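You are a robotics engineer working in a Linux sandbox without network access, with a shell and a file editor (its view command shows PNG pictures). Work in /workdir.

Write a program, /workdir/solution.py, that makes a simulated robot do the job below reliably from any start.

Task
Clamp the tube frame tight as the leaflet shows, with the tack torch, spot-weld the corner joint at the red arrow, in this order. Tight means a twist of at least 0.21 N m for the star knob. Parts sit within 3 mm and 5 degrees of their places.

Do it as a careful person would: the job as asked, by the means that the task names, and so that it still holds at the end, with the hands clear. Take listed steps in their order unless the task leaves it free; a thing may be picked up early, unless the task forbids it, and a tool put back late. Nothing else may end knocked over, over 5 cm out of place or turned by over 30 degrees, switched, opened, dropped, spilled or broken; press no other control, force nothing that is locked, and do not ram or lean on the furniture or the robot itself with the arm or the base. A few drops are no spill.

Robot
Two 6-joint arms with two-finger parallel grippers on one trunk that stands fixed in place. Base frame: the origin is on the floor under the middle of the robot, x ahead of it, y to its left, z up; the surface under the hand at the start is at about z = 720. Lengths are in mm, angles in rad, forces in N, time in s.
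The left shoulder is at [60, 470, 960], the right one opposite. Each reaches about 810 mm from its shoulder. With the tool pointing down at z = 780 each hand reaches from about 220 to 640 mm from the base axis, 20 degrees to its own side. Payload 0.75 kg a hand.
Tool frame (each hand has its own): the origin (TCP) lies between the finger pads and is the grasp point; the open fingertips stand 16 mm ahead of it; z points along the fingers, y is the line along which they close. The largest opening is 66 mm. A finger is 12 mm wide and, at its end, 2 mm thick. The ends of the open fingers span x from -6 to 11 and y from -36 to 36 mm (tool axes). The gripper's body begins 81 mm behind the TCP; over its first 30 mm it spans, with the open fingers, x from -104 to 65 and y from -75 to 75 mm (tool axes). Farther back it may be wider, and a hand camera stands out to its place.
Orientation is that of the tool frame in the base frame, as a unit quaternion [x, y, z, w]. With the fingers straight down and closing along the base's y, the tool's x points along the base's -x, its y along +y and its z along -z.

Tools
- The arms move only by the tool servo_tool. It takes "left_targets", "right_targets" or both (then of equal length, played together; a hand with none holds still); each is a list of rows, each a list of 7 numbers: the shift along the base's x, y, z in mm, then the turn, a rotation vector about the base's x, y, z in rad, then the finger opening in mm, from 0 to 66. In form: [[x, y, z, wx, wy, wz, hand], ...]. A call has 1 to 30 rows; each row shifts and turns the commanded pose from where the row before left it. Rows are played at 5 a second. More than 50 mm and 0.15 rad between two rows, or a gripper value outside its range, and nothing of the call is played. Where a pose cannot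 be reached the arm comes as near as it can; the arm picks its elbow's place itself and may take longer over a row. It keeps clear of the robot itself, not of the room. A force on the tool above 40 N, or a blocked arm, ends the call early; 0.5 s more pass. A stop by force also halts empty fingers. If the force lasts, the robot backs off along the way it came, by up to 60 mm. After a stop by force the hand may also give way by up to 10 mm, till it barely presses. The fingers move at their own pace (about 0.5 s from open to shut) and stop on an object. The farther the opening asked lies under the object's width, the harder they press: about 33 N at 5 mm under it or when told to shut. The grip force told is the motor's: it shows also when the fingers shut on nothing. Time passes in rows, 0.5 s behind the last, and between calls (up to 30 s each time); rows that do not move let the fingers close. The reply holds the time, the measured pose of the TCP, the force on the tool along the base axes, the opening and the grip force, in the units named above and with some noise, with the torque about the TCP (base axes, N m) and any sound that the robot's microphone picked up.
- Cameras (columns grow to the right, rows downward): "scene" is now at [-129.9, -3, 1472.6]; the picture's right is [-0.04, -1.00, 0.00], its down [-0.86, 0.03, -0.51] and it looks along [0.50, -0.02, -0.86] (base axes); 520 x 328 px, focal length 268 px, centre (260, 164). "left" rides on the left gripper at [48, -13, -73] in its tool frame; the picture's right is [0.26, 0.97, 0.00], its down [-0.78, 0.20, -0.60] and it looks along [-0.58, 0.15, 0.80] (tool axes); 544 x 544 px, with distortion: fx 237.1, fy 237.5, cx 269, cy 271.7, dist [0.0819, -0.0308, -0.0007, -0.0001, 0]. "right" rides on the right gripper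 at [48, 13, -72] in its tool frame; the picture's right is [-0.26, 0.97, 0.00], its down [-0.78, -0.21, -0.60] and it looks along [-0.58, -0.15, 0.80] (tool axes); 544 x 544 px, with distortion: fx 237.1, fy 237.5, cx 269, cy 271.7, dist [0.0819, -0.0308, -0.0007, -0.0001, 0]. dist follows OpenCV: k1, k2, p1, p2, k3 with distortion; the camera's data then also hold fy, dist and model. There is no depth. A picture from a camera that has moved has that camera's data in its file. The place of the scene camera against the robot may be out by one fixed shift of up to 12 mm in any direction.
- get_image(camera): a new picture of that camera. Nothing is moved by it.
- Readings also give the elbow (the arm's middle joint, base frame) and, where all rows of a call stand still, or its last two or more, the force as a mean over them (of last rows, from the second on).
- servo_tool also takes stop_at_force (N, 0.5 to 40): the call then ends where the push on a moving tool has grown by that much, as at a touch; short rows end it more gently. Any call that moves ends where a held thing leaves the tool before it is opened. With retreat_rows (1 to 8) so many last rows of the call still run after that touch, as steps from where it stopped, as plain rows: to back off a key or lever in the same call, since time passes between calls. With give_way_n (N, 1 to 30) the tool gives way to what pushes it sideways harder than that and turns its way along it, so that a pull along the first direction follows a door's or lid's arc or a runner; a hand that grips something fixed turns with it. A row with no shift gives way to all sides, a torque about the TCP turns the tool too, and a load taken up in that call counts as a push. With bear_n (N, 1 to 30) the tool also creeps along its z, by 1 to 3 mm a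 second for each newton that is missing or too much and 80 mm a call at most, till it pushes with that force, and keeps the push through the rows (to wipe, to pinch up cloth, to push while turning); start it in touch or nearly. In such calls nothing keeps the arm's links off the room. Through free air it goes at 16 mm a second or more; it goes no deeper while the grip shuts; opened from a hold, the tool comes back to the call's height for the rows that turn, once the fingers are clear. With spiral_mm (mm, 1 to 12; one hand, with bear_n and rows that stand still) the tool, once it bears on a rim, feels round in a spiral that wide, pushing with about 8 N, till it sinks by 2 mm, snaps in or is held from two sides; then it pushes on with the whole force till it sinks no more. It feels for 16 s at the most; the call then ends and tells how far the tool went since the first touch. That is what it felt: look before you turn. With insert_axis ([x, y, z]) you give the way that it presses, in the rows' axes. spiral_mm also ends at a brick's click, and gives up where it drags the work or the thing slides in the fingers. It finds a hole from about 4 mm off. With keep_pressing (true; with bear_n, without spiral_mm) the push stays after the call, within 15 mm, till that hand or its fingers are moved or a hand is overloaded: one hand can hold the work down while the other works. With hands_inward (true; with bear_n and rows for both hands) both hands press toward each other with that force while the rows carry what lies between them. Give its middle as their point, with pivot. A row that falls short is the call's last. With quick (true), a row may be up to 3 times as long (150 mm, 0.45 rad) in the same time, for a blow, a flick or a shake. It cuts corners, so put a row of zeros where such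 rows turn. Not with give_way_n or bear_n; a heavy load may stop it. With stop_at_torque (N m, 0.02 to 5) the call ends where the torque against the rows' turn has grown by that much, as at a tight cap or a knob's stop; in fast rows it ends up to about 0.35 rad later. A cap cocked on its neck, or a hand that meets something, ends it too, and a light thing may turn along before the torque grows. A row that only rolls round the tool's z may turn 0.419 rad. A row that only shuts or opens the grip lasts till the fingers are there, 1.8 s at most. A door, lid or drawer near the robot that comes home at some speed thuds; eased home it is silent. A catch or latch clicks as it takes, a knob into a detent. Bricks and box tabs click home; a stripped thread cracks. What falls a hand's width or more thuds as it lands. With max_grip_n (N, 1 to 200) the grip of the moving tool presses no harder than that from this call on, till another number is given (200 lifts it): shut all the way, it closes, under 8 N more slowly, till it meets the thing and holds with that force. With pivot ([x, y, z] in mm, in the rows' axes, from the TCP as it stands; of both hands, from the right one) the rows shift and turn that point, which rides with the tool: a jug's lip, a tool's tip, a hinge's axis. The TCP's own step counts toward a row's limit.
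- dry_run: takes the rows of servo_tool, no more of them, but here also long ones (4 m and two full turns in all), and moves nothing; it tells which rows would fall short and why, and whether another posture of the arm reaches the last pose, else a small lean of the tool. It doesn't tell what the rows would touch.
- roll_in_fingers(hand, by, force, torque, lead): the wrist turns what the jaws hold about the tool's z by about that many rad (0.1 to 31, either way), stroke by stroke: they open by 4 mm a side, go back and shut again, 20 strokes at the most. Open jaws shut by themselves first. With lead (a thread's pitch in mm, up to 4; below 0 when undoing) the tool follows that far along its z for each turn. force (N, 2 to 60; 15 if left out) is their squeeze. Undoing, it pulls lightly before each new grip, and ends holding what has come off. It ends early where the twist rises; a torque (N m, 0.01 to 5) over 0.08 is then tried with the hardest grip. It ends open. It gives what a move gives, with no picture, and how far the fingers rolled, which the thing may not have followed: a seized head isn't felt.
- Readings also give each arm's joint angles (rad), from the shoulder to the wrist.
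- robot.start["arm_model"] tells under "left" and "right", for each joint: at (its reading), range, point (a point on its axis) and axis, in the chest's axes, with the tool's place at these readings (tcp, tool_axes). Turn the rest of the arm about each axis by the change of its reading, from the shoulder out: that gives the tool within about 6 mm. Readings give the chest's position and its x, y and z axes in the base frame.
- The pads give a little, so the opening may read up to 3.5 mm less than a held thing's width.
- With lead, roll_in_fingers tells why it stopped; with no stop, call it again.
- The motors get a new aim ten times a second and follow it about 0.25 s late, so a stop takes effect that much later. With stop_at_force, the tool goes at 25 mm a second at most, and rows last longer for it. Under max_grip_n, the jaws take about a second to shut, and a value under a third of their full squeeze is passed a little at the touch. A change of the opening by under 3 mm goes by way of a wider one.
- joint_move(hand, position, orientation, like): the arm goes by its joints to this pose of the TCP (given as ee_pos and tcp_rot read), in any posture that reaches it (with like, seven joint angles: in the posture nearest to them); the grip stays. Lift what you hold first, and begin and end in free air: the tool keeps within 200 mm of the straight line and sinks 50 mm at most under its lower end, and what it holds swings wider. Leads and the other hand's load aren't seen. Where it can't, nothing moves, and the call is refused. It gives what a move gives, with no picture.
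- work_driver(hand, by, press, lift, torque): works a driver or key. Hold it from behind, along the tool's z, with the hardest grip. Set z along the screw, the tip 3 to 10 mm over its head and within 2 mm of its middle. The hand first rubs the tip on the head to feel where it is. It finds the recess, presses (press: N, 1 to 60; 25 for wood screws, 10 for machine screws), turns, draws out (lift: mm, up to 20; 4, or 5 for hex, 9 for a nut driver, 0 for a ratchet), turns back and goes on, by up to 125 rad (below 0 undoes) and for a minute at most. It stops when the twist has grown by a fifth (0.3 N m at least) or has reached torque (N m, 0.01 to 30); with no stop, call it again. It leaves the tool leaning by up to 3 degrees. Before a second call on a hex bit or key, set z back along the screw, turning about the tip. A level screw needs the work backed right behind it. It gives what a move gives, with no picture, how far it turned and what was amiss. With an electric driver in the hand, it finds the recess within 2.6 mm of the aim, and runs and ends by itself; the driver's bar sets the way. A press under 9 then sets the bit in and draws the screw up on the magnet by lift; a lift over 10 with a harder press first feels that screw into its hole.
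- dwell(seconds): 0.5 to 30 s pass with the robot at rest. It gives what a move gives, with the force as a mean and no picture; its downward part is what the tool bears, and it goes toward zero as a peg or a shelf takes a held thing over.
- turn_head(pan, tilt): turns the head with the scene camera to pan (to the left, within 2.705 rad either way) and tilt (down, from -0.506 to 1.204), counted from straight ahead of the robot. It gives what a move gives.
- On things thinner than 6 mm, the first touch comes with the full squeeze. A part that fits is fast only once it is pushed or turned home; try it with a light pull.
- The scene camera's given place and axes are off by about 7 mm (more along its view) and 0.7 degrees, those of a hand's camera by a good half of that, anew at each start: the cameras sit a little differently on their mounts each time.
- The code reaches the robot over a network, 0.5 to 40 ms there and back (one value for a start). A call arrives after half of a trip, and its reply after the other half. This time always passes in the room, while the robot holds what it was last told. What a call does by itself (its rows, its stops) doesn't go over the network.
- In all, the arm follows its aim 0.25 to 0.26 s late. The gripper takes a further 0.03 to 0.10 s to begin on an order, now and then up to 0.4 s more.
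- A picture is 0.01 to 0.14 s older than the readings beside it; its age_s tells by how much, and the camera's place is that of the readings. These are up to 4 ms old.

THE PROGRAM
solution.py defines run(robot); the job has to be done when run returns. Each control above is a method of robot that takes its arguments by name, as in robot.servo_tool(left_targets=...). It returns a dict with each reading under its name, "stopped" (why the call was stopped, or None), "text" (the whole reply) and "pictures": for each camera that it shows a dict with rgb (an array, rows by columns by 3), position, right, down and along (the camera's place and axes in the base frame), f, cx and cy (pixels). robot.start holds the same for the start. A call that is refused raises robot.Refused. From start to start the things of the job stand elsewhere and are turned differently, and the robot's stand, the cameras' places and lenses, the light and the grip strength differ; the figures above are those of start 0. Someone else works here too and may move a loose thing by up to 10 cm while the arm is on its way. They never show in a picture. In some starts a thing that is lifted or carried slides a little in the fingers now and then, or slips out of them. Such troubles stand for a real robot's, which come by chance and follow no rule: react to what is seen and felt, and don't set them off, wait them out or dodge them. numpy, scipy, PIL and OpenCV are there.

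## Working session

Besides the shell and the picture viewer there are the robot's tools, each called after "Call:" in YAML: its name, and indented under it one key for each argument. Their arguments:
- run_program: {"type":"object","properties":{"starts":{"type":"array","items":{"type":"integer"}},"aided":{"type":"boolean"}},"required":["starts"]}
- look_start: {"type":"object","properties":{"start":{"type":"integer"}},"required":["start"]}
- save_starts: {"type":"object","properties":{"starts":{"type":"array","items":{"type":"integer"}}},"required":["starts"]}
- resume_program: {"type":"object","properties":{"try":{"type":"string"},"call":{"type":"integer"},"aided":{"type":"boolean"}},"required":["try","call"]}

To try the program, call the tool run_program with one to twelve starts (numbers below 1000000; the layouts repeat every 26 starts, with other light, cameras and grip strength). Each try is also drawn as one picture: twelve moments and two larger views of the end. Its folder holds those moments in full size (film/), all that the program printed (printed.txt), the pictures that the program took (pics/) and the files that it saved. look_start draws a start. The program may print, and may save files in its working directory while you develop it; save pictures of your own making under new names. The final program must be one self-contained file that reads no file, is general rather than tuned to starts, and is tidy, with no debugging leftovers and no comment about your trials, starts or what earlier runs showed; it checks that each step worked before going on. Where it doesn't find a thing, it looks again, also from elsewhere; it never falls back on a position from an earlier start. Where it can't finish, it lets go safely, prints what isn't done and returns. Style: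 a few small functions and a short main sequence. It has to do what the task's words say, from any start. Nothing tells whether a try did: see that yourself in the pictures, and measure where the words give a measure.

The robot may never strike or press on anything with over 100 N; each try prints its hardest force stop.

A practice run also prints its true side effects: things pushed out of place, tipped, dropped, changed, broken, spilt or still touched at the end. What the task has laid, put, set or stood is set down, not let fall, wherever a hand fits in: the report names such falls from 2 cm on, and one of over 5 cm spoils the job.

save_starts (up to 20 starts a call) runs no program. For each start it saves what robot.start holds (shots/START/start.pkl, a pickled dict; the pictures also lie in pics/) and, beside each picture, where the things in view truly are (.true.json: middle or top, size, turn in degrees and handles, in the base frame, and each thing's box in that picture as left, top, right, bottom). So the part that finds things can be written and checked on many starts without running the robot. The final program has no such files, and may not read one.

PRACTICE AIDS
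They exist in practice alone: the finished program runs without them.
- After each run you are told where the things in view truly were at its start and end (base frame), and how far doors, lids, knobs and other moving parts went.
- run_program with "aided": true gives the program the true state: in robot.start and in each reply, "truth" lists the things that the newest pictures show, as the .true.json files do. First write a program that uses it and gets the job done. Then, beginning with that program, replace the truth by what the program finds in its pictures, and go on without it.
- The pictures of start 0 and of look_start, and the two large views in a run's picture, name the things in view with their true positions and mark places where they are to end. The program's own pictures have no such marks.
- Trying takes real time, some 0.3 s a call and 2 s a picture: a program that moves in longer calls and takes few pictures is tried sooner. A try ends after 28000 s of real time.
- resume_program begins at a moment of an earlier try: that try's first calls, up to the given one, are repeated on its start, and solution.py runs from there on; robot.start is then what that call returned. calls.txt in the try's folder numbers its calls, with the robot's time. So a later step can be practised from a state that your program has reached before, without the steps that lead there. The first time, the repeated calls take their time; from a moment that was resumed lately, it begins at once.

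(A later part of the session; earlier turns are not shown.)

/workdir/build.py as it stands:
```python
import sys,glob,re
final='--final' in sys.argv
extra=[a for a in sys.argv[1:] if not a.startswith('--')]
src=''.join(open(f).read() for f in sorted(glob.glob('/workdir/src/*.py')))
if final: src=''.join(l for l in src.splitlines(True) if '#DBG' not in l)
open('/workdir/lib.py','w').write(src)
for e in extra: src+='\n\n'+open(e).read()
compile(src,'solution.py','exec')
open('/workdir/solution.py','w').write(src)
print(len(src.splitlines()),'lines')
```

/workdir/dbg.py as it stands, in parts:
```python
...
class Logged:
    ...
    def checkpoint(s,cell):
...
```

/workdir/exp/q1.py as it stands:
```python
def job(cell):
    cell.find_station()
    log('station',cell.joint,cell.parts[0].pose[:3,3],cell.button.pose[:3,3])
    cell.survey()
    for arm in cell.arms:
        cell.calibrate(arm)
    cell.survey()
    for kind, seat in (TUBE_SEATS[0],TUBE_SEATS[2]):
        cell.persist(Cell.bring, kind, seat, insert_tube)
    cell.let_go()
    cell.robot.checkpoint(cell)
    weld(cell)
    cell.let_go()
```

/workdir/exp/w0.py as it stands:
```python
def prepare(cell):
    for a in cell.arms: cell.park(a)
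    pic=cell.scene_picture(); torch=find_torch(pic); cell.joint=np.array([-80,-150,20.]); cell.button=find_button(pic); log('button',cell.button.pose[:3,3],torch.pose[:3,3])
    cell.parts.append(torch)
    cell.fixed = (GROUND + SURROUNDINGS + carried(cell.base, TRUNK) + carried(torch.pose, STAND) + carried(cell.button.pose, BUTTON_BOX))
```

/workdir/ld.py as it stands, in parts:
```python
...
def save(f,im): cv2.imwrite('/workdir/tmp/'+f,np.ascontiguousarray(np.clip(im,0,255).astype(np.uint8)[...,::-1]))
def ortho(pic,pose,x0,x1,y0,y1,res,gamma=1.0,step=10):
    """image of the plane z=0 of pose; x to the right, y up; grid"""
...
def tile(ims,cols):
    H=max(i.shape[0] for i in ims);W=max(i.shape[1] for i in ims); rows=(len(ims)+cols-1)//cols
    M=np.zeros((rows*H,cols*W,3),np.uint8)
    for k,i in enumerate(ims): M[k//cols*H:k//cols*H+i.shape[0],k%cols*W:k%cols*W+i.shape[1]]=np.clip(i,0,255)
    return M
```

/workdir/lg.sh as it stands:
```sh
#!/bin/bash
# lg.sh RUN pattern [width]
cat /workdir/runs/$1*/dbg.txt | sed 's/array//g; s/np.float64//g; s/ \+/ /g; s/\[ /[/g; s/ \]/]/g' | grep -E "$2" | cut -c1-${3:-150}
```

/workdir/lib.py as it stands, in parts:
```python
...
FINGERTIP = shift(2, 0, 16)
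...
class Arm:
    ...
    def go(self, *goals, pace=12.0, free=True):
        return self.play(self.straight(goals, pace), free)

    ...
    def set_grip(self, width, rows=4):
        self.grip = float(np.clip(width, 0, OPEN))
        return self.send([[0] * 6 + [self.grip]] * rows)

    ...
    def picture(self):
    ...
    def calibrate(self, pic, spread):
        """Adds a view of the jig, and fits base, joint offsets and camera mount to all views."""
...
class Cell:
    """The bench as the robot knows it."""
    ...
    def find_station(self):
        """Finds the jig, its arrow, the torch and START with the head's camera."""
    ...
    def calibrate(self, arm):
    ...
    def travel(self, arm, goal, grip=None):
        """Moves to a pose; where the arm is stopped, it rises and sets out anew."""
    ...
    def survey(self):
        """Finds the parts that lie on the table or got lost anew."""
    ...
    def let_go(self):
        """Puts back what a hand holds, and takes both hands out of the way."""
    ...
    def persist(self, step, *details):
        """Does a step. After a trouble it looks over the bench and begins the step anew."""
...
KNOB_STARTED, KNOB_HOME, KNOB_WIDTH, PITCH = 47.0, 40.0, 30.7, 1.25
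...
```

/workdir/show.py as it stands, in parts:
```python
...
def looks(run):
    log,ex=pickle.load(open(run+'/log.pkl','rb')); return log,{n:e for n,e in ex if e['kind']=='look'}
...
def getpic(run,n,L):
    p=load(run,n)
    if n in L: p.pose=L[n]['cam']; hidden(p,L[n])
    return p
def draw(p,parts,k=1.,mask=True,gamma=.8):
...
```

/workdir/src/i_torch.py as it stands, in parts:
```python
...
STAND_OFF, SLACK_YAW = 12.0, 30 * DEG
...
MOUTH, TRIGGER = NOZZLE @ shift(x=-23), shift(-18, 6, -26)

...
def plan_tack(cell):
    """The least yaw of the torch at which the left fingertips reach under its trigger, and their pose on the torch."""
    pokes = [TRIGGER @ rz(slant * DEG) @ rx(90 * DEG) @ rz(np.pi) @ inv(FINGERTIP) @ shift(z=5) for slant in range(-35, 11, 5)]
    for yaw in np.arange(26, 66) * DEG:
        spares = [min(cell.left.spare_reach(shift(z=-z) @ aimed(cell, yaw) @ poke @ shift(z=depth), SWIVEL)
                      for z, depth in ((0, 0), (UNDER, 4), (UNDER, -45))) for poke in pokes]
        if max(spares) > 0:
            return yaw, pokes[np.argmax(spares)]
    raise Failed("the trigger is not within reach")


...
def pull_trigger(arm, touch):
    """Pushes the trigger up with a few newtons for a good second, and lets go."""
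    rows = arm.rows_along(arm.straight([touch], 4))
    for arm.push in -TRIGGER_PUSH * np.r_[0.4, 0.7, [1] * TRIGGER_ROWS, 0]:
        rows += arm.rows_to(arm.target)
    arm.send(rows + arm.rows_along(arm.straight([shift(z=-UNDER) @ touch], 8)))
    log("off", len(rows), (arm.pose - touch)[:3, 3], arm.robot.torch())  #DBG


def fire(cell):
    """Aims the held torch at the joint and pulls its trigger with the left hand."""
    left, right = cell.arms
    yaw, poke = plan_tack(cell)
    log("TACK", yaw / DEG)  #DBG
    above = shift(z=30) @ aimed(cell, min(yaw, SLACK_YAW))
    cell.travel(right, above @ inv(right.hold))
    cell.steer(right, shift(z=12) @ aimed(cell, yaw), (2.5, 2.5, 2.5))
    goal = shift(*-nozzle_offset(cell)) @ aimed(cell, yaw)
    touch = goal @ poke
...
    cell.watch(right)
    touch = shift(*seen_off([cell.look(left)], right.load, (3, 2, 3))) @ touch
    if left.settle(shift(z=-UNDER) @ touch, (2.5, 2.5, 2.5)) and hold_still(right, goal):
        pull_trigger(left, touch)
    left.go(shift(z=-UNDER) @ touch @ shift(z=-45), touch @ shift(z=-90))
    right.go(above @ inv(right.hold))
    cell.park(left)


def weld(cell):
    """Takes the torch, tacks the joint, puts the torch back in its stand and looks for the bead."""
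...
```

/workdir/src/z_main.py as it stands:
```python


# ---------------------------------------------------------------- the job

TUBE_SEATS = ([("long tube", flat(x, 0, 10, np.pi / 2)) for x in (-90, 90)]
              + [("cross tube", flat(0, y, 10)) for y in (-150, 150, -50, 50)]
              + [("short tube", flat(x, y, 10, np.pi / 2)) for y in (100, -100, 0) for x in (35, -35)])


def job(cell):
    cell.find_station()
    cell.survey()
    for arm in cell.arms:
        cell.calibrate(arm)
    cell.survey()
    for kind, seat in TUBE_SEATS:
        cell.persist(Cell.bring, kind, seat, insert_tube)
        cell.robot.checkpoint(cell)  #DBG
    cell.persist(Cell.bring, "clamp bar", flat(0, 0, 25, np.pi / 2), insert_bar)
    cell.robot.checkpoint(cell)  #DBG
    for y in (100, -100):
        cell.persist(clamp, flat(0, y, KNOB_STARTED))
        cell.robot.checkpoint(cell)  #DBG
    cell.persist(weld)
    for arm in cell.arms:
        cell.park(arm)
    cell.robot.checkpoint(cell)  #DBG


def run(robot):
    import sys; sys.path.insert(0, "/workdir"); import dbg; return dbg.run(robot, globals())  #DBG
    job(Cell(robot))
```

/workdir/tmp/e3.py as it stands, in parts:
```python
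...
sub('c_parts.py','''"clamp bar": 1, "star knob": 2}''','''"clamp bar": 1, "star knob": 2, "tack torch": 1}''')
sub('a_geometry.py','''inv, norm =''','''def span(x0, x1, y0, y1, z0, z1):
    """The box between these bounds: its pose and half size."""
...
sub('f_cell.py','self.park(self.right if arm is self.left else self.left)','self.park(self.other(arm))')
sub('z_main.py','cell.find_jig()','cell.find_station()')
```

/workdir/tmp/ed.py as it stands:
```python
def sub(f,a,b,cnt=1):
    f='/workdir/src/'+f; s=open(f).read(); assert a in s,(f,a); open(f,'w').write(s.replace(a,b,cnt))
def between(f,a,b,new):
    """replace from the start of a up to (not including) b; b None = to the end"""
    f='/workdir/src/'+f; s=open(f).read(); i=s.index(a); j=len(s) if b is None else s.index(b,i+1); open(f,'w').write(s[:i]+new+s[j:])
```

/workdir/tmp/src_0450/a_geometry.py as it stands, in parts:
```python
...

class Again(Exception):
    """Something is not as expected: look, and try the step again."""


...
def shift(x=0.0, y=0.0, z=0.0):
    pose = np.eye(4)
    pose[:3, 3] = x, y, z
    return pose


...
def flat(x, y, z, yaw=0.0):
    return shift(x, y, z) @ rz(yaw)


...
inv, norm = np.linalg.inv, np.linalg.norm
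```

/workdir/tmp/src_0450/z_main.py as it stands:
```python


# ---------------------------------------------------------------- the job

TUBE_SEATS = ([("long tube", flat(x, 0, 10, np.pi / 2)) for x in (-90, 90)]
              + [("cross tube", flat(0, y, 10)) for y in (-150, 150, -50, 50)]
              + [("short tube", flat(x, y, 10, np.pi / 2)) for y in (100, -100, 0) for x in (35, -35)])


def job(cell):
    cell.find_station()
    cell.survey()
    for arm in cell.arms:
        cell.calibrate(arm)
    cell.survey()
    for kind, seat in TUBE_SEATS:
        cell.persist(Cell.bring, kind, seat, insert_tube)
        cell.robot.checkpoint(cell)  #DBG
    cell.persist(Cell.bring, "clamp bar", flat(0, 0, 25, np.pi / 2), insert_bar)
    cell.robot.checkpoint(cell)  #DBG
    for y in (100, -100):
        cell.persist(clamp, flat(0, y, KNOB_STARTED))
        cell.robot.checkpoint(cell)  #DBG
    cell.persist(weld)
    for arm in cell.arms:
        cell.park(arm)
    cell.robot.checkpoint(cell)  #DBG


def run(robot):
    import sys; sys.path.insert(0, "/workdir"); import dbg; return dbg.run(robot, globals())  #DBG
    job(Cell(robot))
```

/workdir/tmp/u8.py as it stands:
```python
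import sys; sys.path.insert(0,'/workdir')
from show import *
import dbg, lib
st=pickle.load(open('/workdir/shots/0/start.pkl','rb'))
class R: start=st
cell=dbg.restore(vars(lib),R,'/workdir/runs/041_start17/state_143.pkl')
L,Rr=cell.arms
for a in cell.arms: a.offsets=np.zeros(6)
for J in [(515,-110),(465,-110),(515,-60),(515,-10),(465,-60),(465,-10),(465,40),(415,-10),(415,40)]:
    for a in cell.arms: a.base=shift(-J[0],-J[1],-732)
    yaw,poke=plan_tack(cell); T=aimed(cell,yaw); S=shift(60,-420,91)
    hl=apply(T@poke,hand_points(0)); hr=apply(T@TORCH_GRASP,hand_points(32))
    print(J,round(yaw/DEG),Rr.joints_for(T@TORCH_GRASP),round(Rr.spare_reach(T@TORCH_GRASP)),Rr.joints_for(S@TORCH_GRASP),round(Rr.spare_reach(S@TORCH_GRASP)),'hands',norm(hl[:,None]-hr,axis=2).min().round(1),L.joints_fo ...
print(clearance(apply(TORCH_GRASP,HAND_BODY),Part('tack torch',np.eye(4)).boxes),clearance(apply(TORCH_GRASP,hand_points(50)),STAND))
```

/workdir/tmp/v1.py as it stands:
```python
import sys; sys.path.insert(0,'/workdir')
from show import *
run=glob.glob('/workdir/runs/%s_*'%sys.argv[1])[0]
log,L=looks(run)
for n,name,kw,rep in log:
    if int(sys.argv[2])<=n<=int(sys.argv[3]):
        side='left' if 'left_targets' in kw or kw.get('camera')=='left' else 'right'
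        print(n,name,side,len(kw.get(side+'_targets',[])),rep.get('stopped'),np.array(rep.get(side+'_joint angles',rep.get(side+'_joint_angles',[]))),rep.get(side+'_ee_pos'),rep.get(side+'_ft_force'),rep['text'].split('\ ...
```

View /workdir/tmp/a.png

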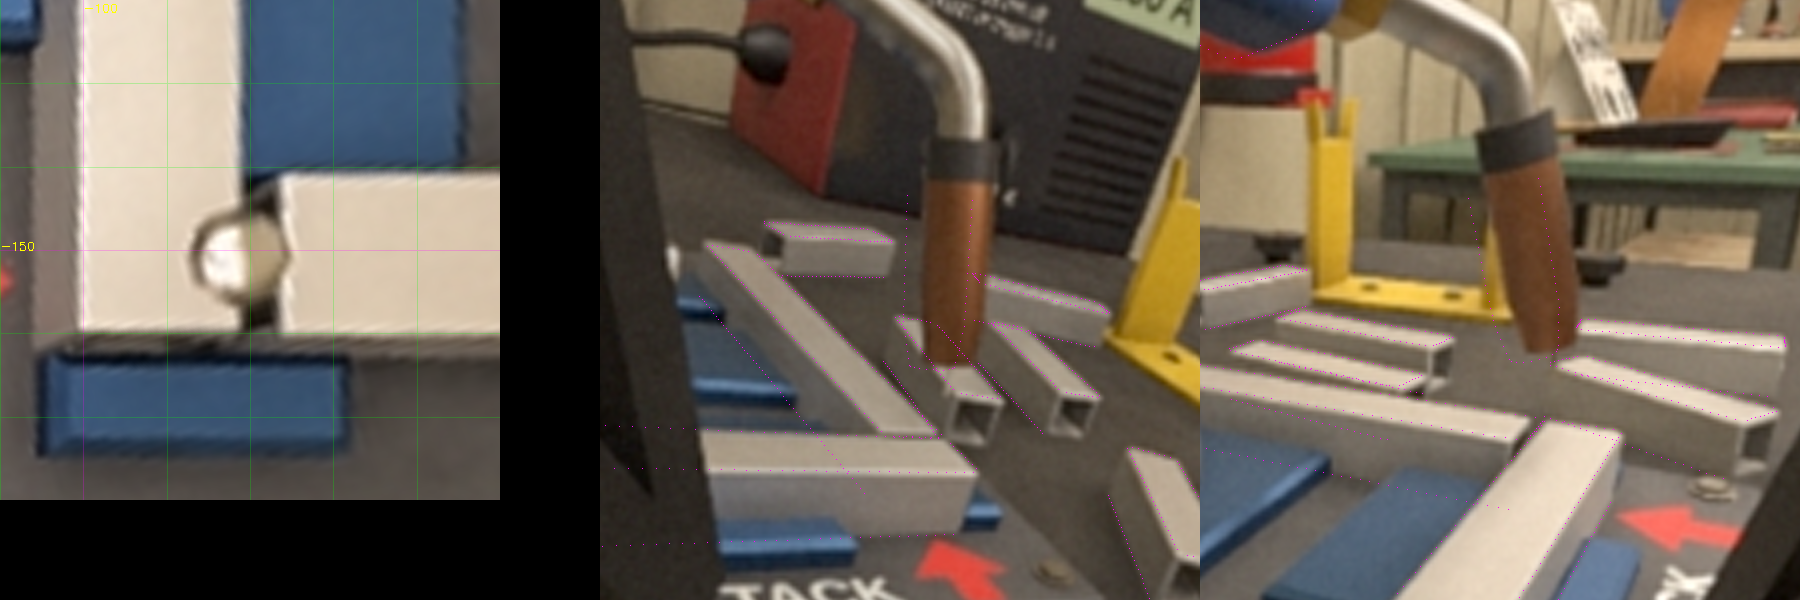

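```bash
cd /workdir/tmp && cat > e1.py <<'E'
from ed import *
sub('i_torch.py','TRIGGER_PUSH, TRIGGER_ROWS, UNDER = 28, 7, 10.0','TRIGGER_PUSH, UNDER = np.r_[8, np.linspace(15, 35, 14), 35, 35, 0], 10.0')
sub('i_torch.py','-TRIGGER_PUSH * np.r_[0.4, 0.7, [1] * TRIGGER_ROWS, 0]','-TRIGGER_PUSH')
sub('i_torch.py','Pushes the trigger up with a few newtons for a good second, and lets go.','Pushes the trigger up for three seconds, slowly harder so that the torch stays put, and lets go.')
sub('i_torch.py','shift(-18, 6, -26)','shift(-20, 4, -26)')
sub('i_torch.py',' @ inv(FINGERTIP) @ shift(z=5) for',' @ inv(FINGERTIP) for')
sub('i_torch.py','(UNDER, 4)','(UNDER, 7)')
sub('i_torch.py','    cell.travel(left, shift(z=-UNDER) @ touch @ shift(z=-45), 0)','    left.set_grip(0, 1)\n    cell.travel(left, shift(z=-UNDER) @ touch @ shift(z=-45))')
between('z_main.py','def job',None,'''def set_up(cell):
    cell.find_station()
    cell.survey()
    for arm in cell.arms:
        cell.calibrate(arm)
    cell.survey()


def lay_tubes(cell):
    for kind, seat in TUBE_SEATS:
        cell.persist(Cell.bring, kind, seat, insert_tube)
        cell.robot.checkpoint(cell)  #DBG


def lay_bar(cell):
    cell.persist(Cell.bring, "clamp bar", flat(0, 0, 25, np.pi / 2), insert_bar)
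    cell.robot.checkpoint(cell)  #DBG


def tighten_knobs(cell):
    for y in (100, -100):
        cell.persist(clamp, flat(0, y, KNOB_STARTED))
        cell.robot.checkpoint(cell)  #DBG


def tack_joint(cell):
    cell.persist(weld)


def job(cell):
    steps = [set_up, lay_tubes, lay_bar, tighten_knobs, tack_joint]
    try:
        while steps:
            steps[0](cell)
            steps.pop(0)
    except (Failed, cell.robot.Refused) as trouble:
        print(f"Stopped, as {trouble}. Not done:", ", ".join(step.__name__.replace("_", " ") for step in steps))
        import traceback; log(traceback.format_exc())  #DBG
    try:
        cell.let_go()
    except (Failed, cell.robot.Refused) as trouble:
        print(f"The hands are not clear, as {trouble}.")


def run(robot):
    import sys; sys.path.insert(0, "/workdir"); import dbg; return dbg.run(robot, globals())  #DBG
    job(Cell(robot))
''')
sub('a_geometry.py','class Again(Exception)','class Again(Failed)')
E
python3 e1.py; cd ..; cat > exp/r0.py <<'E'
RESUME='/workdir/runs/024_start0/state_831.pkl'
def resumed(cell):
    prepare(cell); weld(cell); cell.let_go()
E
python3 build.py exp/w0.py exp/r0.py; python3 tmp/u8.py; cat > bead.py <<'E'
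"""bead.py RUN... : ortho view of the joint in the last hand picture(s)"""
import sys; sys.path.insert(0,'/workdir')
from show import *
ims=[]
for a in sys.argv[1:]:
  for run in sorted(glob.glob(f'/workdir/runs/{a}*')):
    log,L=looks(run); n=max(L); p=getpic(run,n,L); im=ortho(p,shift(z=21),-110,-50,-180,-120,0.2); cv2.putText(im,os.path.basename(run),(4,290),0,.5,(255,255,0),1); ims.append(im)
save('a.png',tile(ims,min(len(ims),5)))
E
```

```text
1676 lines
(515, -110) 57 [ 0.49  0.65  1.27  0.37  1.04 -0.7 ] 77 [-0.11  0.75  1.21  0.    1.18 -0.11] 68 hands 4.1 [ 1.03  1.15  0.87 -2.23  0.32 -2.69]
(465, -110) 43 [ 0.5   0.49  1.54  0.35  0.84 -0.48] 124 [-0.13  0.59  1.51  0.    1.05 -0.13] 118 hands 2.5 [ 0.94  1.15  0.85  2.03  0.27 -0.8 ]
(515, -60) 37 [ 0.52  0.71  1.16  0.26  0.97 -0.27] 61 [-0.02  0.74  1.23  0.    1.17 -0.02] 72 hands 4.9 [ 0.87  1.15  0.9   2.56  0.3  -1.37]
(515, -10) 26 [0.58 0.77 1.03 0.16 0.97 0.03] 45 [0.08 0.74 1.22 0.   1.18 0.08] 70 hands 8.1 [ 0.8   1.12  1.02  2.56  0.47 -1.44]
(465, -60) 26 [ 0.55  0.53  1.48  0.2   0.78 -0.06] 112 [-0.02  0.58  1.53  0.    1.04 -0.02] 121 hands 6.4 [ 0.9   1.14  0.94  2.49  0.39 -1.34]
(465, -10) 26 [0.63 0.62 1.32 0.15 0.84 0.07] 85 [0.08 0.58 1.52 0.   1.04 0.08] 120 hands 6.4 [ 0.84  1.01  1.23  2.55  0.55 -1.45]
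(465, 40) 26 [0.71 0.73 1.11 0.11 0.92 0.17] 54 [0.19 0.6  1.48 0.   1.06 0.19] 113 hands 8.1 [ 0.81  0.91  1.48  2.75  0.69 -1.66]
(415, -10) 26 [0.69 0.49 1.54 0.13 0.73 0.13] 124 [0.09 0.44 1.76 0.   0.93 0.09] 169 hands 6.4 [ 0.92  0.92  1.43  2.76  0.62 -1.64]
(415, 40) 26 [0.77 0.6  1.35 0.08 0.81 0.24] 91 [0.21 0.46 1.73 0.   0.95 0.21] 161 hands 6.4 [ 0.85  0.83  1.63  2.71  0.74 -1.64]
30.0 26.382934029347915
```

Call:
resume_program:
  try: "024_start0"
  call: 831
  aided: true

```text
start 0: the program ran to its end; ended at 1490 s after 54 calls; force stops 0; side effects: none; picture: runs/047_start0/film.png
truly, at the start (base frame, mm): long tube middle [479.0, 152.0, 730.0], turned 0.0 degrees; long tube middle [469.0, 204.0, 730.0], turned 4.0 degrees; cross tube middle [406.0, 263.0, 730.0], turned 4.0 degrees; cross tube middle [585.0, 275.0, 730.0], turned 0.0 degrees; cross tube middle [447.0, 366.0, 730.0], turned 3.0 degrees; cross tube middle [662.0, 390.0, 730.0], turned 83.0 degrees; short tube middle [334.0, -269.0, 730.0], turned 1.0 degrees; short tube middle [342.0, -353.0, 730.0], turned 107.0 degrees; short tube middle [473.0, -289.0, 730.0], turned 14.0 degrees; short tube middle [440.0, -355.0, 730.0], turned 2.0 degrees; short tube middle [663.0, -250.0, 730.0], turned 25.0 degrees; short tube middle [603.0, -348.0, 730.0], turned -128.0 degrees; clamp bar middle [435.0, 453.0, 725.0], turned 15.0 degrees; star knob middle [410.0, -424.0, 730.0], turned -166.0 degrees; star knob middle [384.0, -504.0, 730.0], turned 120.0 degrees; tack torch middle [497.0, -480.0, 800.0], turned 180.0 degrees
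truly, at the end (base frame, mm): long tube middle [375.0, -60.0, 742.0], turned 90.0 degrees; long tube middle [555.0, -60.0, 742.0], turned -90.0 degrees; cross tube middle [464.0, -210.0, 742.0], turned -180.0 degrees; cross tube middle [465.0, 90.0, 742.0], turned 0.0 degrees; cross tube middle [465.0, -110.0, 742.0], turned -180.0 degrees; cross tube middle [466.0, -10.0, 742.0], turned 0.0 degrees; short tube middle [430.0, 41.0, 742.0], turned 90.0 degrees; short tube middle [430.0, -59.0, 742.0], turned 90.0 degrees; short tube middle [500.0, 41.0, 742.0], turned -90.0 degrees; short tube middle [430.0, -161.0, 742.0], turned 90.0 degrees; short tube middle [500.0, -161.0, 742.0], turned 90.0 degrees; short tube middle [500.0, -61.0, 742.0], turned -90.0 degrees; clamp bar middle [465.0, -59.0, 757.0], turned 90.0 degrees; star knob middle [465.0, 40.0, 772.0], turned -118.0 degrees; star knob middle [465.0, -160.0, 772.0], turned 129.0 degrees; tack torch middle [500.0, -480.0, 800.0], turned 180.0 degrees
real 66 s
```

```bash
cd /workdir; ./lg.sh 047 '.' 220; python3 build.py exp/q1.py
```

```text
[1 1409s] button [191.69 69.61 33.] [61.87 -420.1 91.]
[5 1413s] refind tack torch 0.86 (261, 250, 109, 67) [-3.38 -0.39 -0.42 0. -0.7 0.58] T-err [26.48 -0.46 22.58] yaw 0.1 tilt 0/0.7
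[7 1415s] refind tack torch 0.72 (123, 121, 37, 19) [-0.55 0.37 0. 0. -0. 0.06] T-err [25.94 -0.1 22.57] yaw 0.1 tilt 0/0.7
[10 1419s] gripped 31.5 [0.35 -0.5 1.54] 32.2
[12 1421s] watch 0.99 (89, 88, 18, 15) [0.05 0.84 0.34 0.35 0.02 0.04] T-err [26.48 0.13 21.48] yaw 0.2 tilt 1/0.4
[12 1421s] TACK 26.0
[15 1425s] watch 0.99 (79, 78, 18, 14) [0.12 -0.08 0.04 0.11 0.19 -0.12] T-err [17.25 4.44 28.88] yaw -0.2 tilt 22/22.4
[15 1425s] steer [-1.94 0.94 0.13 -1.94 0.46 0.11]
[20 1432s] watch 1.0 (79, 79, 18, 14) [0.12 -0.06 0.07 0.1 0.14 -0.1] T-err [16.59 4.7 29.59] yaw -0.3 tilt 21/22.2
[20 1432s] seen cross tube 0.67 (60, 40, 0, 0) [0. 0.01 -0.53]
[20 1432s] seen nozzle 0.93 (45, 42, 10, 10) [1.17 0.72 2.03]
[23 1439s] watch 0.99 (79, 78, 18, 14) [0.09 -0.06 0.06 0.11 0.15 -0.11] T-err [17.46 4.42 29.11] yaw -0.3 tilt 21/22.0
[24 1439s] seen tack torch 0.56 (63, 35, 33, 32) [0.08 -0.68 1.13]
[29 1444s] aim [-2.05 -0.51 0.01]
[31 1446s] aim [0.32 -2.92 0.05]
[33 1449s] aim [1.01 -2.28 -1.25]
[35 1451s] aim [-0.65 -2.19 0.07]
[37 1453s] aim [-3.45 -0.27 -3.22]
[39 1456s] aim [-0.29 0.55 0.62]
[40 1461s] SOUND heard: click
[40 1461s] off 22 [0.73 -0.84 -6.87] [([-77.14, -149.85, 30.89]), -4.3, (-154.0, 22, ([43., -106., 140.]))]
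[46 1476s] watch 1.0 (77, 77, 18, 13) [-0.04 -0. 0.21 0.06 -0.14 0.05] T-err [25.76 0.75 22.23] yaw 0.1 tilt 1/1.5
[46 1476s] steer [3.12 -3.26 3.26 3.1 -3.31 5.]
[47 1477s] steer [2.2 0.87 0.46 2.2 0.58 0.97]
[53 1486s] bead 0.10377458
1679 lines
```

Call:
run_program:
  starts: [20,9,13]
  aided: true

```text
start 20: the program ran to its end; ended at 273 s after 155 calls; force stops 0; side effects: none; picture: runs/048_start20/film.png
truly, at the start (base frame, mm): long tube middle [474.0, 130.0, 730.0], turned -3.0 degrees; long tube middle [503.0, 184.0, 730.0], turned 2.0 degrees; cross tube middle [395.0, 225.0, 730.0], turned 0.0 degrees; cross tube middle [584.0, 234.0, 730.0], turned 2.0 degrees; cross tube middle [399.0, 280.0, 730.0], turned -4.0 degrees; cross tube middle [574.0, 280.0, 730.0], turned -3.0 degrees; short tube middle [286.0, -354.0, 730.0], turned -93.0 degrees; short tube middle [372.0, -342.0, 730.0], turned -126.0 degrees; short tube middle [468.0, -323.0, 730.0], turned 0.0 degrees; short tube middle [558.0, -413.0, 730.0], turned 6.0 degrees; short tube middle [613.0, -244.0, 730.0], turned 91.0 degrees; short tube middle [594.0, -357.0, 730.0], turned -174.0 degrees; clamp bar middle [498.0, 342.0, 725.0], turned 5.0 degrees; star knob middle [348.0, -537.0, 730.0], turned -159.0 degrees; star knob middle [409.0, -434.0, 730.0], turned -39.0 degrees; tack torch middle [497.0, -530.0, 800.0], turned 180.0 degrees
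truly, at the end (base frame, mm): long tube middle [375.0, -110.0, 742.0], turned -90.0 degrees; long tube middle [503.0, 184.0, 730.0], turned 2.0 degrees; cross tube middle [468.0, -260.0, 742.0], turned -180.0 degrees; cross tube middle [584.0, 234.0, 730.0], turned 2.0 degrees; cross tube middle [399.0, 280.0, 730.0], turned -4.0 degrees; cross tube middle [574.0, 280.0, 730.0], turned -3.0 degrees; short tube middle [286.0, -354.0, 730.0], turned -93.0 degrees; short tube middle [372.0, -342.0, 730.0], turned -126.0 degrees; short tube middle [468.0, -323.0, 730.0], turned 0.0 degrees; short tube middle [558.0, -413.0, 730.0], turned 6.0 degrees; short tube middle [613.0, -244.0, 730.0], turned 91.0 degrees; short tube middle [594.0, -357.0, 730.0], turned -174.0 degrees; clamp bar middle [498.0, 342.0, 725.0], turned 5.0 degrees; star knob middle [348.0, -537.0, 730.0], turned -159.0 degrees; star knob middle [409.0, -434.0, 730.0], turned -39.0 degrees; tack torch middle [471.0, -187.0, 850.0], turned -136.0 degrees
Looking again: the long tube is not where it was.
~~~~~~^^^^^^
  File "solution.py", line 1542, in nozzle_offset
    cell.travel(left, next((pose for pose in poses if cell.free(left, pose, 25)), poses[-1]), OPEN)
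    ~~~~~~~~~~~^^^^^^^^^^^^^^^^^^^^^^^^^^^^^^^^^^^^^^^^^^^^^^^^^^^^^^^^^^^^^^^^^^^^^^^^^^^^^^^^^^^^
  File "solution.py", line 1108, in travel
    raise Failed(f"the {arm.side} arm is blocked")
<run_path>.Failed: the left arm is blocked

real 192 s

start 9: the program ran to its end; ended at 300 s after 176 calls; force stops 0; side effects: none; picture: runs/048_start9/film.png
truly, at the start (base frame, mm): long tube middle [508.0, 164.0, 730.0], turned 1.0 degrees; long tube middle [533.0, 214.0, 730.0], turned -3.0 degrees; cross tube middle [429.0, 267.0, 730.0], turned 3.0 degrees; cross tube middle [658.0, 269.0, 730.0], turned 0.0 degrees; cross tube middle [446.0, 329.0, 730.0], turned -4.0 degrees; cross tube middle [634.0, 329.0, 730.0], turned 11.0 degrees; short tube middle [354.0, -167.0, 730.0], turned 86.0 degrees; short tube middle [410.0, -345.0, 730.0], turned 0.0 degrees; short tube middle [533.0, -293.0, 730.0], turned 0.0 degrees; short tube middle [442.0, -408.0, 730.0], turned 52.0 degrees; short tube middle [693.0, -269.0, 730.0], turned 22.0 degrees; short tube middle [621.0, -386.0, 730.0], turned 7.0 degrees; clamp bar middle [587.0, 415.0, 725.0], turned 9.0 degrees; star knob middle [521.0, -372.0, 730.0], turned -69.0 degrees; star knob middle [462.0, -492.0, 730.0], turned -112.0 degrees; tack torch middle [547.0, -480.0, 800.0], turned 180.0 degrees
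truly, at the end (base frame, mm): long tube middle [425.0, -60.0, 742.0], turned -90.0 degrees; long tube middle [533.0, 214.0, 730.0], turned -3.0 degrees; cross tube middle [514.0, -210.0, 742.0], turned -180.0 degrees; cross tube middle [658.0, 269.0, 730.0], turned 0.0 degrees; cross tube middle [446.0, 329.0, 730.0], turned -4.0 degrees; cross tube middle [634.0, 329.0, 730.0], turned 11.0 degrees; short tube middle [354.0, -167.0, 730.0], turned 86.0 degrees; short tube middle [410.0, -345.0, 730.0], turned 0.0 degrees; short tube middle [533.0, -293.0, 730.0], turned 0.0 degrees; short tube middle [442.0, -408.0, 730.0], turned 52.0 degrees; short tube middle [693.0, -269.0, 730.0], turned 22.0 degrees; short tube middle [621.0, -386.0, 730.0], turned 7.0 degrees; clamp bar middle [587.0, 415.0, 725.0], turned 9.0 degrees; star knob middle [521.0, -372.0, 730.0], turned -69.0 degrees; star knob middle [462.0, -492.0, 730.0], turned -112.0 degrees; tack torch middle [551.0, -480.0, 800.0], turned -179.0 degrees
real 220 s

start 13: the program ran to its end; ended at 220 s after 131 calls; force stops 0; side effects: none; picture: runs/048_start13/film.png
truly, at the start (base frame, mm): long tube middle [496.0, 265.0, 730.0], turned 3.0 degrees; long tube middle [499.0, 324.0, 730.0], turned 5.0 degrees; cross tube middle [345.0, 375.0, 730.0], turned 0.0 degrees; cross tube middle [544.0, 374.0, 730.0], turned -1.0 degrees; cross tube middle [332.0, 424.0, 730.0], turned 3.0 degrees; cross tube middle [554.0, 415.0, 730.0], turned 4.0 degrees; short tube middle [309.0, -186.0, 730.0], turned 158.0 degrees; short tube middle [347.0, -333.0, 730.0], turned -5.0 degrees; short tube middle [435.0, -184.0, 730.0], turned 29.0 degrees; short tube middle [419.0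, -242.0, 730.0], turned 3.0 degrees; short tube middle [604.0, -81.0, 730.0], turned 0.0 degrees; short tube middle [541.0, -197.0, 730.0], turned 128.0 degrees; clamp bar middle [454.0, 519.0, 725.0], turned -161.0 degrees; star knob middle [262.0, -249.0, 730.0], turned -103.0 degrees; star knob middle [373.0, -285.0, 730.0], turned -87.0 degrees; tack torch middle [447.0, -380.0, 800.0], turned 180.0 degrees
truly, at the end (base frame, mm): long tube middle [325.0, 40.0, 742.0], turned -90.0 degrees; long tube middle [499.0, 324.0, 730.0], turned 5.0 degrees; cross tube middle [415.0, -110.0, 742.0], turned 0.0 degrees; cross tube middle [544.0, 374.0, 730.0], turned -1.0 degrees; cross tube middle [332.0, 424.0, 730.0], turned 3.0 degrees; cross tube middle [554.0, 415.0, 730.0], turned 4.0 degrees; short tube middle [309.0, -186.0, 730.0], turned 158.0 degrees; short tube middle [347.0, -333.0, 730.0], turned -5.0 degrees; short tube middle [435.0, -184.0, 730.0], turned 29.0 degrees; short tube middle [419.0, -242.0, 730.0], turned 3.0 degrees; short tube middle [604.0, -81.0, 730.0], turned 0.0 degrees; short tube middle [541.0, -197.0, 730.0], turned 128.0 degrees; clamp bar middle [454.0, 519.0, 725.0], turned -161.0 degrees; star knob middle [262.0, -249.0, 730.0], turned -103.0 degrees; star knob middle [373.0, -285.0, 730.0], turned -87.0 degrees; tack torch middle [447.0, -380.0, 800.0], turned 180.0 degrees
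 stop, None, 0), torch)
    ~~~~~~~~~^^^^^^^^^^^^^^^^^^^^^^^^^^^^^^^^^^^^^^^^^^^^^^^^^^^^
  File "solution.py", line 1210, in take
    tool = self.refind([self.look(arm)], part, 1.2, 4) @ tool
           ~~~~~~~~~~~^^^^^^^^^^^^^^^^^^^^^^^^^^^^^^^^
  File "solution.py", line 1186, in refind
    raise Again(f"the {part.kind} is not where it was")
<run_path>.Again: the tack torch is not where it was

real 158 s
```

```bash
cd /workdir; for s in 20 9 13; do echo == $s; ./lg.sh 048_start$s 'station|calibrated|torch|TACK|seen|aim|off |bead|cut|tight|SOUND|AGAIN|CHECK' 200 | grep -v "^ "; done; python3 bead.py 047 048_start9
```

```text
== 20
[3 4s] station [-80. -150. 20.] [62.06 -418.58 91.] [191.06 70.16 33.]
[25 44s] calibrated [-0.72 12.36 -10.13 0.55 -32.97 78.68] [-6.19 0.33 -0.7 -1.04 -0.24 -1.39]
[48 90s] calibrated [12.96 1.87 -3.22 -0.03 -40.61 66.45] [-4.06 1.06 -11.98 5.61 1.26 3.75]
[58 112s] AGAIN the long tube is not where it was
[133 241s] CHECKPOINT 133 t 240.6
[137 245s] refind tack torch 0.74 (259, 247, 99, 52) [-2.83 -1.32 -1.32 0. -0.97 0.75] T-err [27.21 0.14 21.68] yaw 0.1 tilt 0/1.0
[139 247s] refind tack torch 0.58 (124, 121, 36, 15) [-1.04 0.02 0. 0. -0. 0.06] T-err [26.16 0.15 21.67] yaw 0.1 tilt 0/1.0
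[144 253s] TACK 44.0
[149 265s] cut short left None t: 265.3
[152 269s] cut short left None t: 269.1
[155 273s] cut short left None t: 273.1
== 9
[3 4s] station [-80. -150. 20.] [63.43 -420.23 91.] [192.02 70.09 33.]
[25 44s] calibrated [-13.88 3.63 -0.54 43.03 17.94 -37.13] [-0.38 -2.91 2.08 7.21 5.14 5.29]
[48 89s] calibrated [-15.07 -5.68 5.7 69.36 -9.47 -14.6] [2.59 1.61 -5. 1. -6.32 -5.73]
[131 222s] CHECKPOINT 131 t 222.4
[135 227s] refind tack torch 0.92 (261, 250, 109, 72) [-4.8 -0.12 -0.88 0. -0.62 2.] T-err [26.63 -0.18 22.12] yaw 0.0 tilt 0/0.6
[137 229s] refind tack torch 0.61 (123, 120, 30, 13) [-0.62 0.14 0. 0. -0. 0.03] T-err [26.01 -0.04 22.11] yaw 0.1 tilt 0/0.6
[143 236s] TACK 37.0
[153 255s] seen cross tube 0.83 (226, 188, 0, 0) [-0. -0.26 -0.1]
[153 255s] seen nozzle 0.89 (90, 80, 20, 17) [1.26 -0.27 2.44]
[157 262s] seen tack torch 0.72 (69, 50, 32, 27) [1.3 -4. -0.09]
[160 266s] aim [-1.73 0.16 -0.82]
[162 268s] aim [0.84 0.11 0.07]
[163 274s] SOUND heard: click
[163 274s] off 22 [0.47 -1.18 -11.4] [([-73.79, -148.75, 31.94]), -4.8, (-143.0, 22, ([33., -81., 141.]))]
[175 297s] bead 0.137816
== 13
[3 4s] station [-80. -150. 20.] [60.86 -418.48 91.] [189. 70.77 33.]
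[25 44s] calibrated [-18.28 7.54 -2.95 39.98 9.48 -24.83] [-1.23 -0.4 4.65 5.07 -1.93 -0.28]
[48 91s] calibrated [1.51 3.53 6.21 -36.99 27.45 -33.47] [-2.11 -0.07 3.5 2.37 3.85 1.99]
[125 214s] CHECKPOINT 125 t 214.0
[129 218s] refind tack torch 0.94 (271, 254, 99, 67) [-3.31 -1.96 -1.18 -0. -0.63 0.23] T-err [25.54 -0.43 21.82] yaw 0.1 tilt 0/0.6
[131 220s] refind tack torch 0.41 (122, 122, 24, 7) [0.4 0.09 0. -0. -0. -0.03] T-err [25.94 -0.34 21.82] yaw 0.0 tilt 0/0.6
<run_path>.Again: the tack torch is not where it was
```

View /workdir/tmp/a.png

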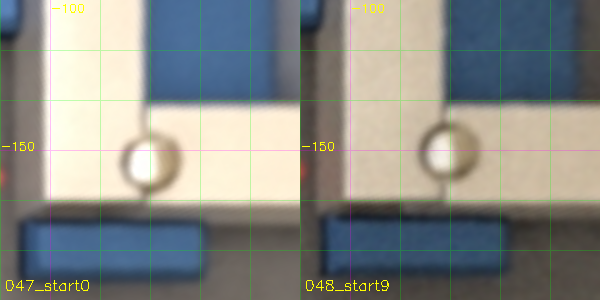

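```bash
cd /workdir && python3 - <<'E'
import sys; sys.path.insert(0,'/workdir')
from show import *
log,L=looks('/workdir/runs/048_start20')
for n,name,kw,rep in log:
    if n in (149,): print(rep['text'][:1500]); print(np.array(kw['left_targets']))
ims=[]
for run,ns in (('048_start13',(129,131)),('048_start9',(135,137)),('047_start0',(17,19))):
    run='/workdir/runs/'+run; log,L=looks(run); print(list(L)[-14:])
    for n in ns:
        if n in L: ims.append(draw(getpic(run,n,L),L[n]['parts']))
save('a.png',tile(ims,3))
E
python3 tmp/v1.py 048_start20 145 155 2>&1 | tail -3
```

```text
t: 265.3
left_ee_pos: [226.8, -20.1, 820.4]
left_tcp_rot: [0.39, 0.889, -0.143, 0.192]
left_ft_force: [0.1, 10.1, 4.5]
left_ft_torque: [0.33, 0.12, 0.11]
left_grip_width: 65.9
left_gripper_force: 0.0
left_joint angles: [1.285, 0.513, 0.0, 1.765, -0.272, 0.407, 0.681]
left_elbow: [116.0, 278.9, 1192.0]
left hand out of reach, approached as far as the arm can: row 24 (row 24: the arm would meet the robot's body; short by 29.0 mm and 0.035 rad)
right_ee_pos: [491.3, -177.6, 881.8]
right_tcp_rot: [-0.413, 0.894, 0.138, 0.104]
right_ft_force: [-1.0, -1.5, 0.2]
right_ft_torque: [-0.22, 0.3, -0.19]
right_grip_width: 31.7
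right_gripper_force: 30.4
right_joint angles: [0.497, 0.515, 0.0, 1.473, 0.323, 0.948, -0.532]
right_elbow: [236.2, -375.1, 1192.1]
left joints allow a turn about the tool's z of: [0.0, -1.047]
chest position: [0.1, -0.1, 960.1]
chest axes: [[1.0, 0.0, -0.0001], [0.0, 1.0, 0.0001], [0.0001, -0.0001, 1.0]]
head pan, tilt: [-0.281, 0.974]
[[  0.79   0.99   0.57  -0.     0.    -0.    66.  ]
 [  5.79   0.08  -4.34  -0.     0.01  -0.    66.  ]
 [ 10.57 -11.89  -3.19   0.01  -0.01  -0.02  66.  ]
 [ 12.55 -16.27  -4.07   0.01  -0.02  -0.03  66.  ]
 [ 13.57 -21.05  -4.9    0.01  -0.02  -0.03  66.  ]
 [ 13.46 -26.11  -5.67   0.01  -0.03  -0.04  66.  ]
 [ 12.1  -31.26  -6.38   0.    -0.03  -0.04  66.  ]
 [  9.42 -36.19  -7.01  -0.    -0.04  -0.05  66.  ]
 [  5.46 -40.56  -7.57  -0.01  -0.04  -0.05  66.  ]
 [  0.38 -44.01  -8.04  -0.02  -0.04  -0.05  66.  ]
 [ -5.53 -46.21  -8.41  -0.02  -0.03  -0.06  66.  ]
 [ -5.92 -23.46  -4.33  -0.01  -0.01  -0.03  66.  ]
 [ -5.92 -23.46  -4.33  -0.01  -0.01  -0.03  66.  ]
 [ -9.04 -23.02  -4.39  -0.02  -0.01  -0.03  66.  ]
 [ -9.04 -23.02  -4.39  -0.02  -0.01  -0.03  66.  ]
 [-11.86 -21.8   -4.37  -0.02  -0.01  -0.03  66.  ]
 [-11.86 -21.8   -4.37  -0.02  -0.01  -0.03  66.  ]
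 [-14.13 -19.9   -4.27  -0.02  -0.01  -0.03  66.  ]
 [-14.13 -19.9   -4.27  -0.02  -0.01  -0.03  66.  ]
 [-31.29 -34.96  -8.17  -0.04  -0.    -0.06  66.  ]
 [-32.5  -29.49  -7.62  -0.04   0.    -0.05  66.  ]
 [-31.75 -23.81  -6.87  -0.03   0.01  -0.05  66.  ]
 [-29.01 -18.27  -5.92  -0.03   0.01  -0.04  66.  ]
 [-24.36 -13.16  -4.77  -0.02   0.01  -0.03  66.  ]
 [  0.     0.     0.    -0.    -0.    -0.    66.  ]
 [  0.     0.     0.     0.     0.     0.    66.  ]]
[87, 90, 98, 100, 102, 109, 111, 113, 116, 121, 123, 127, 129, 131]
[128, 130, 133, 135, 137, 143, 146, 150, 152, 153, 156, 157, 169, 175]
[3, 5, 7, 12, 15, 17, 19, 20, 23, 24, 46, 53]
    run=glob.glob('/workdir/runs/%s_*'%sys.argv[1])[0]
        ~~~~~~~~~~~~~~~~~~~~~~~~~~~~~~~~~~~~~~~~~~~^^^
IndexError: list index out of range
```

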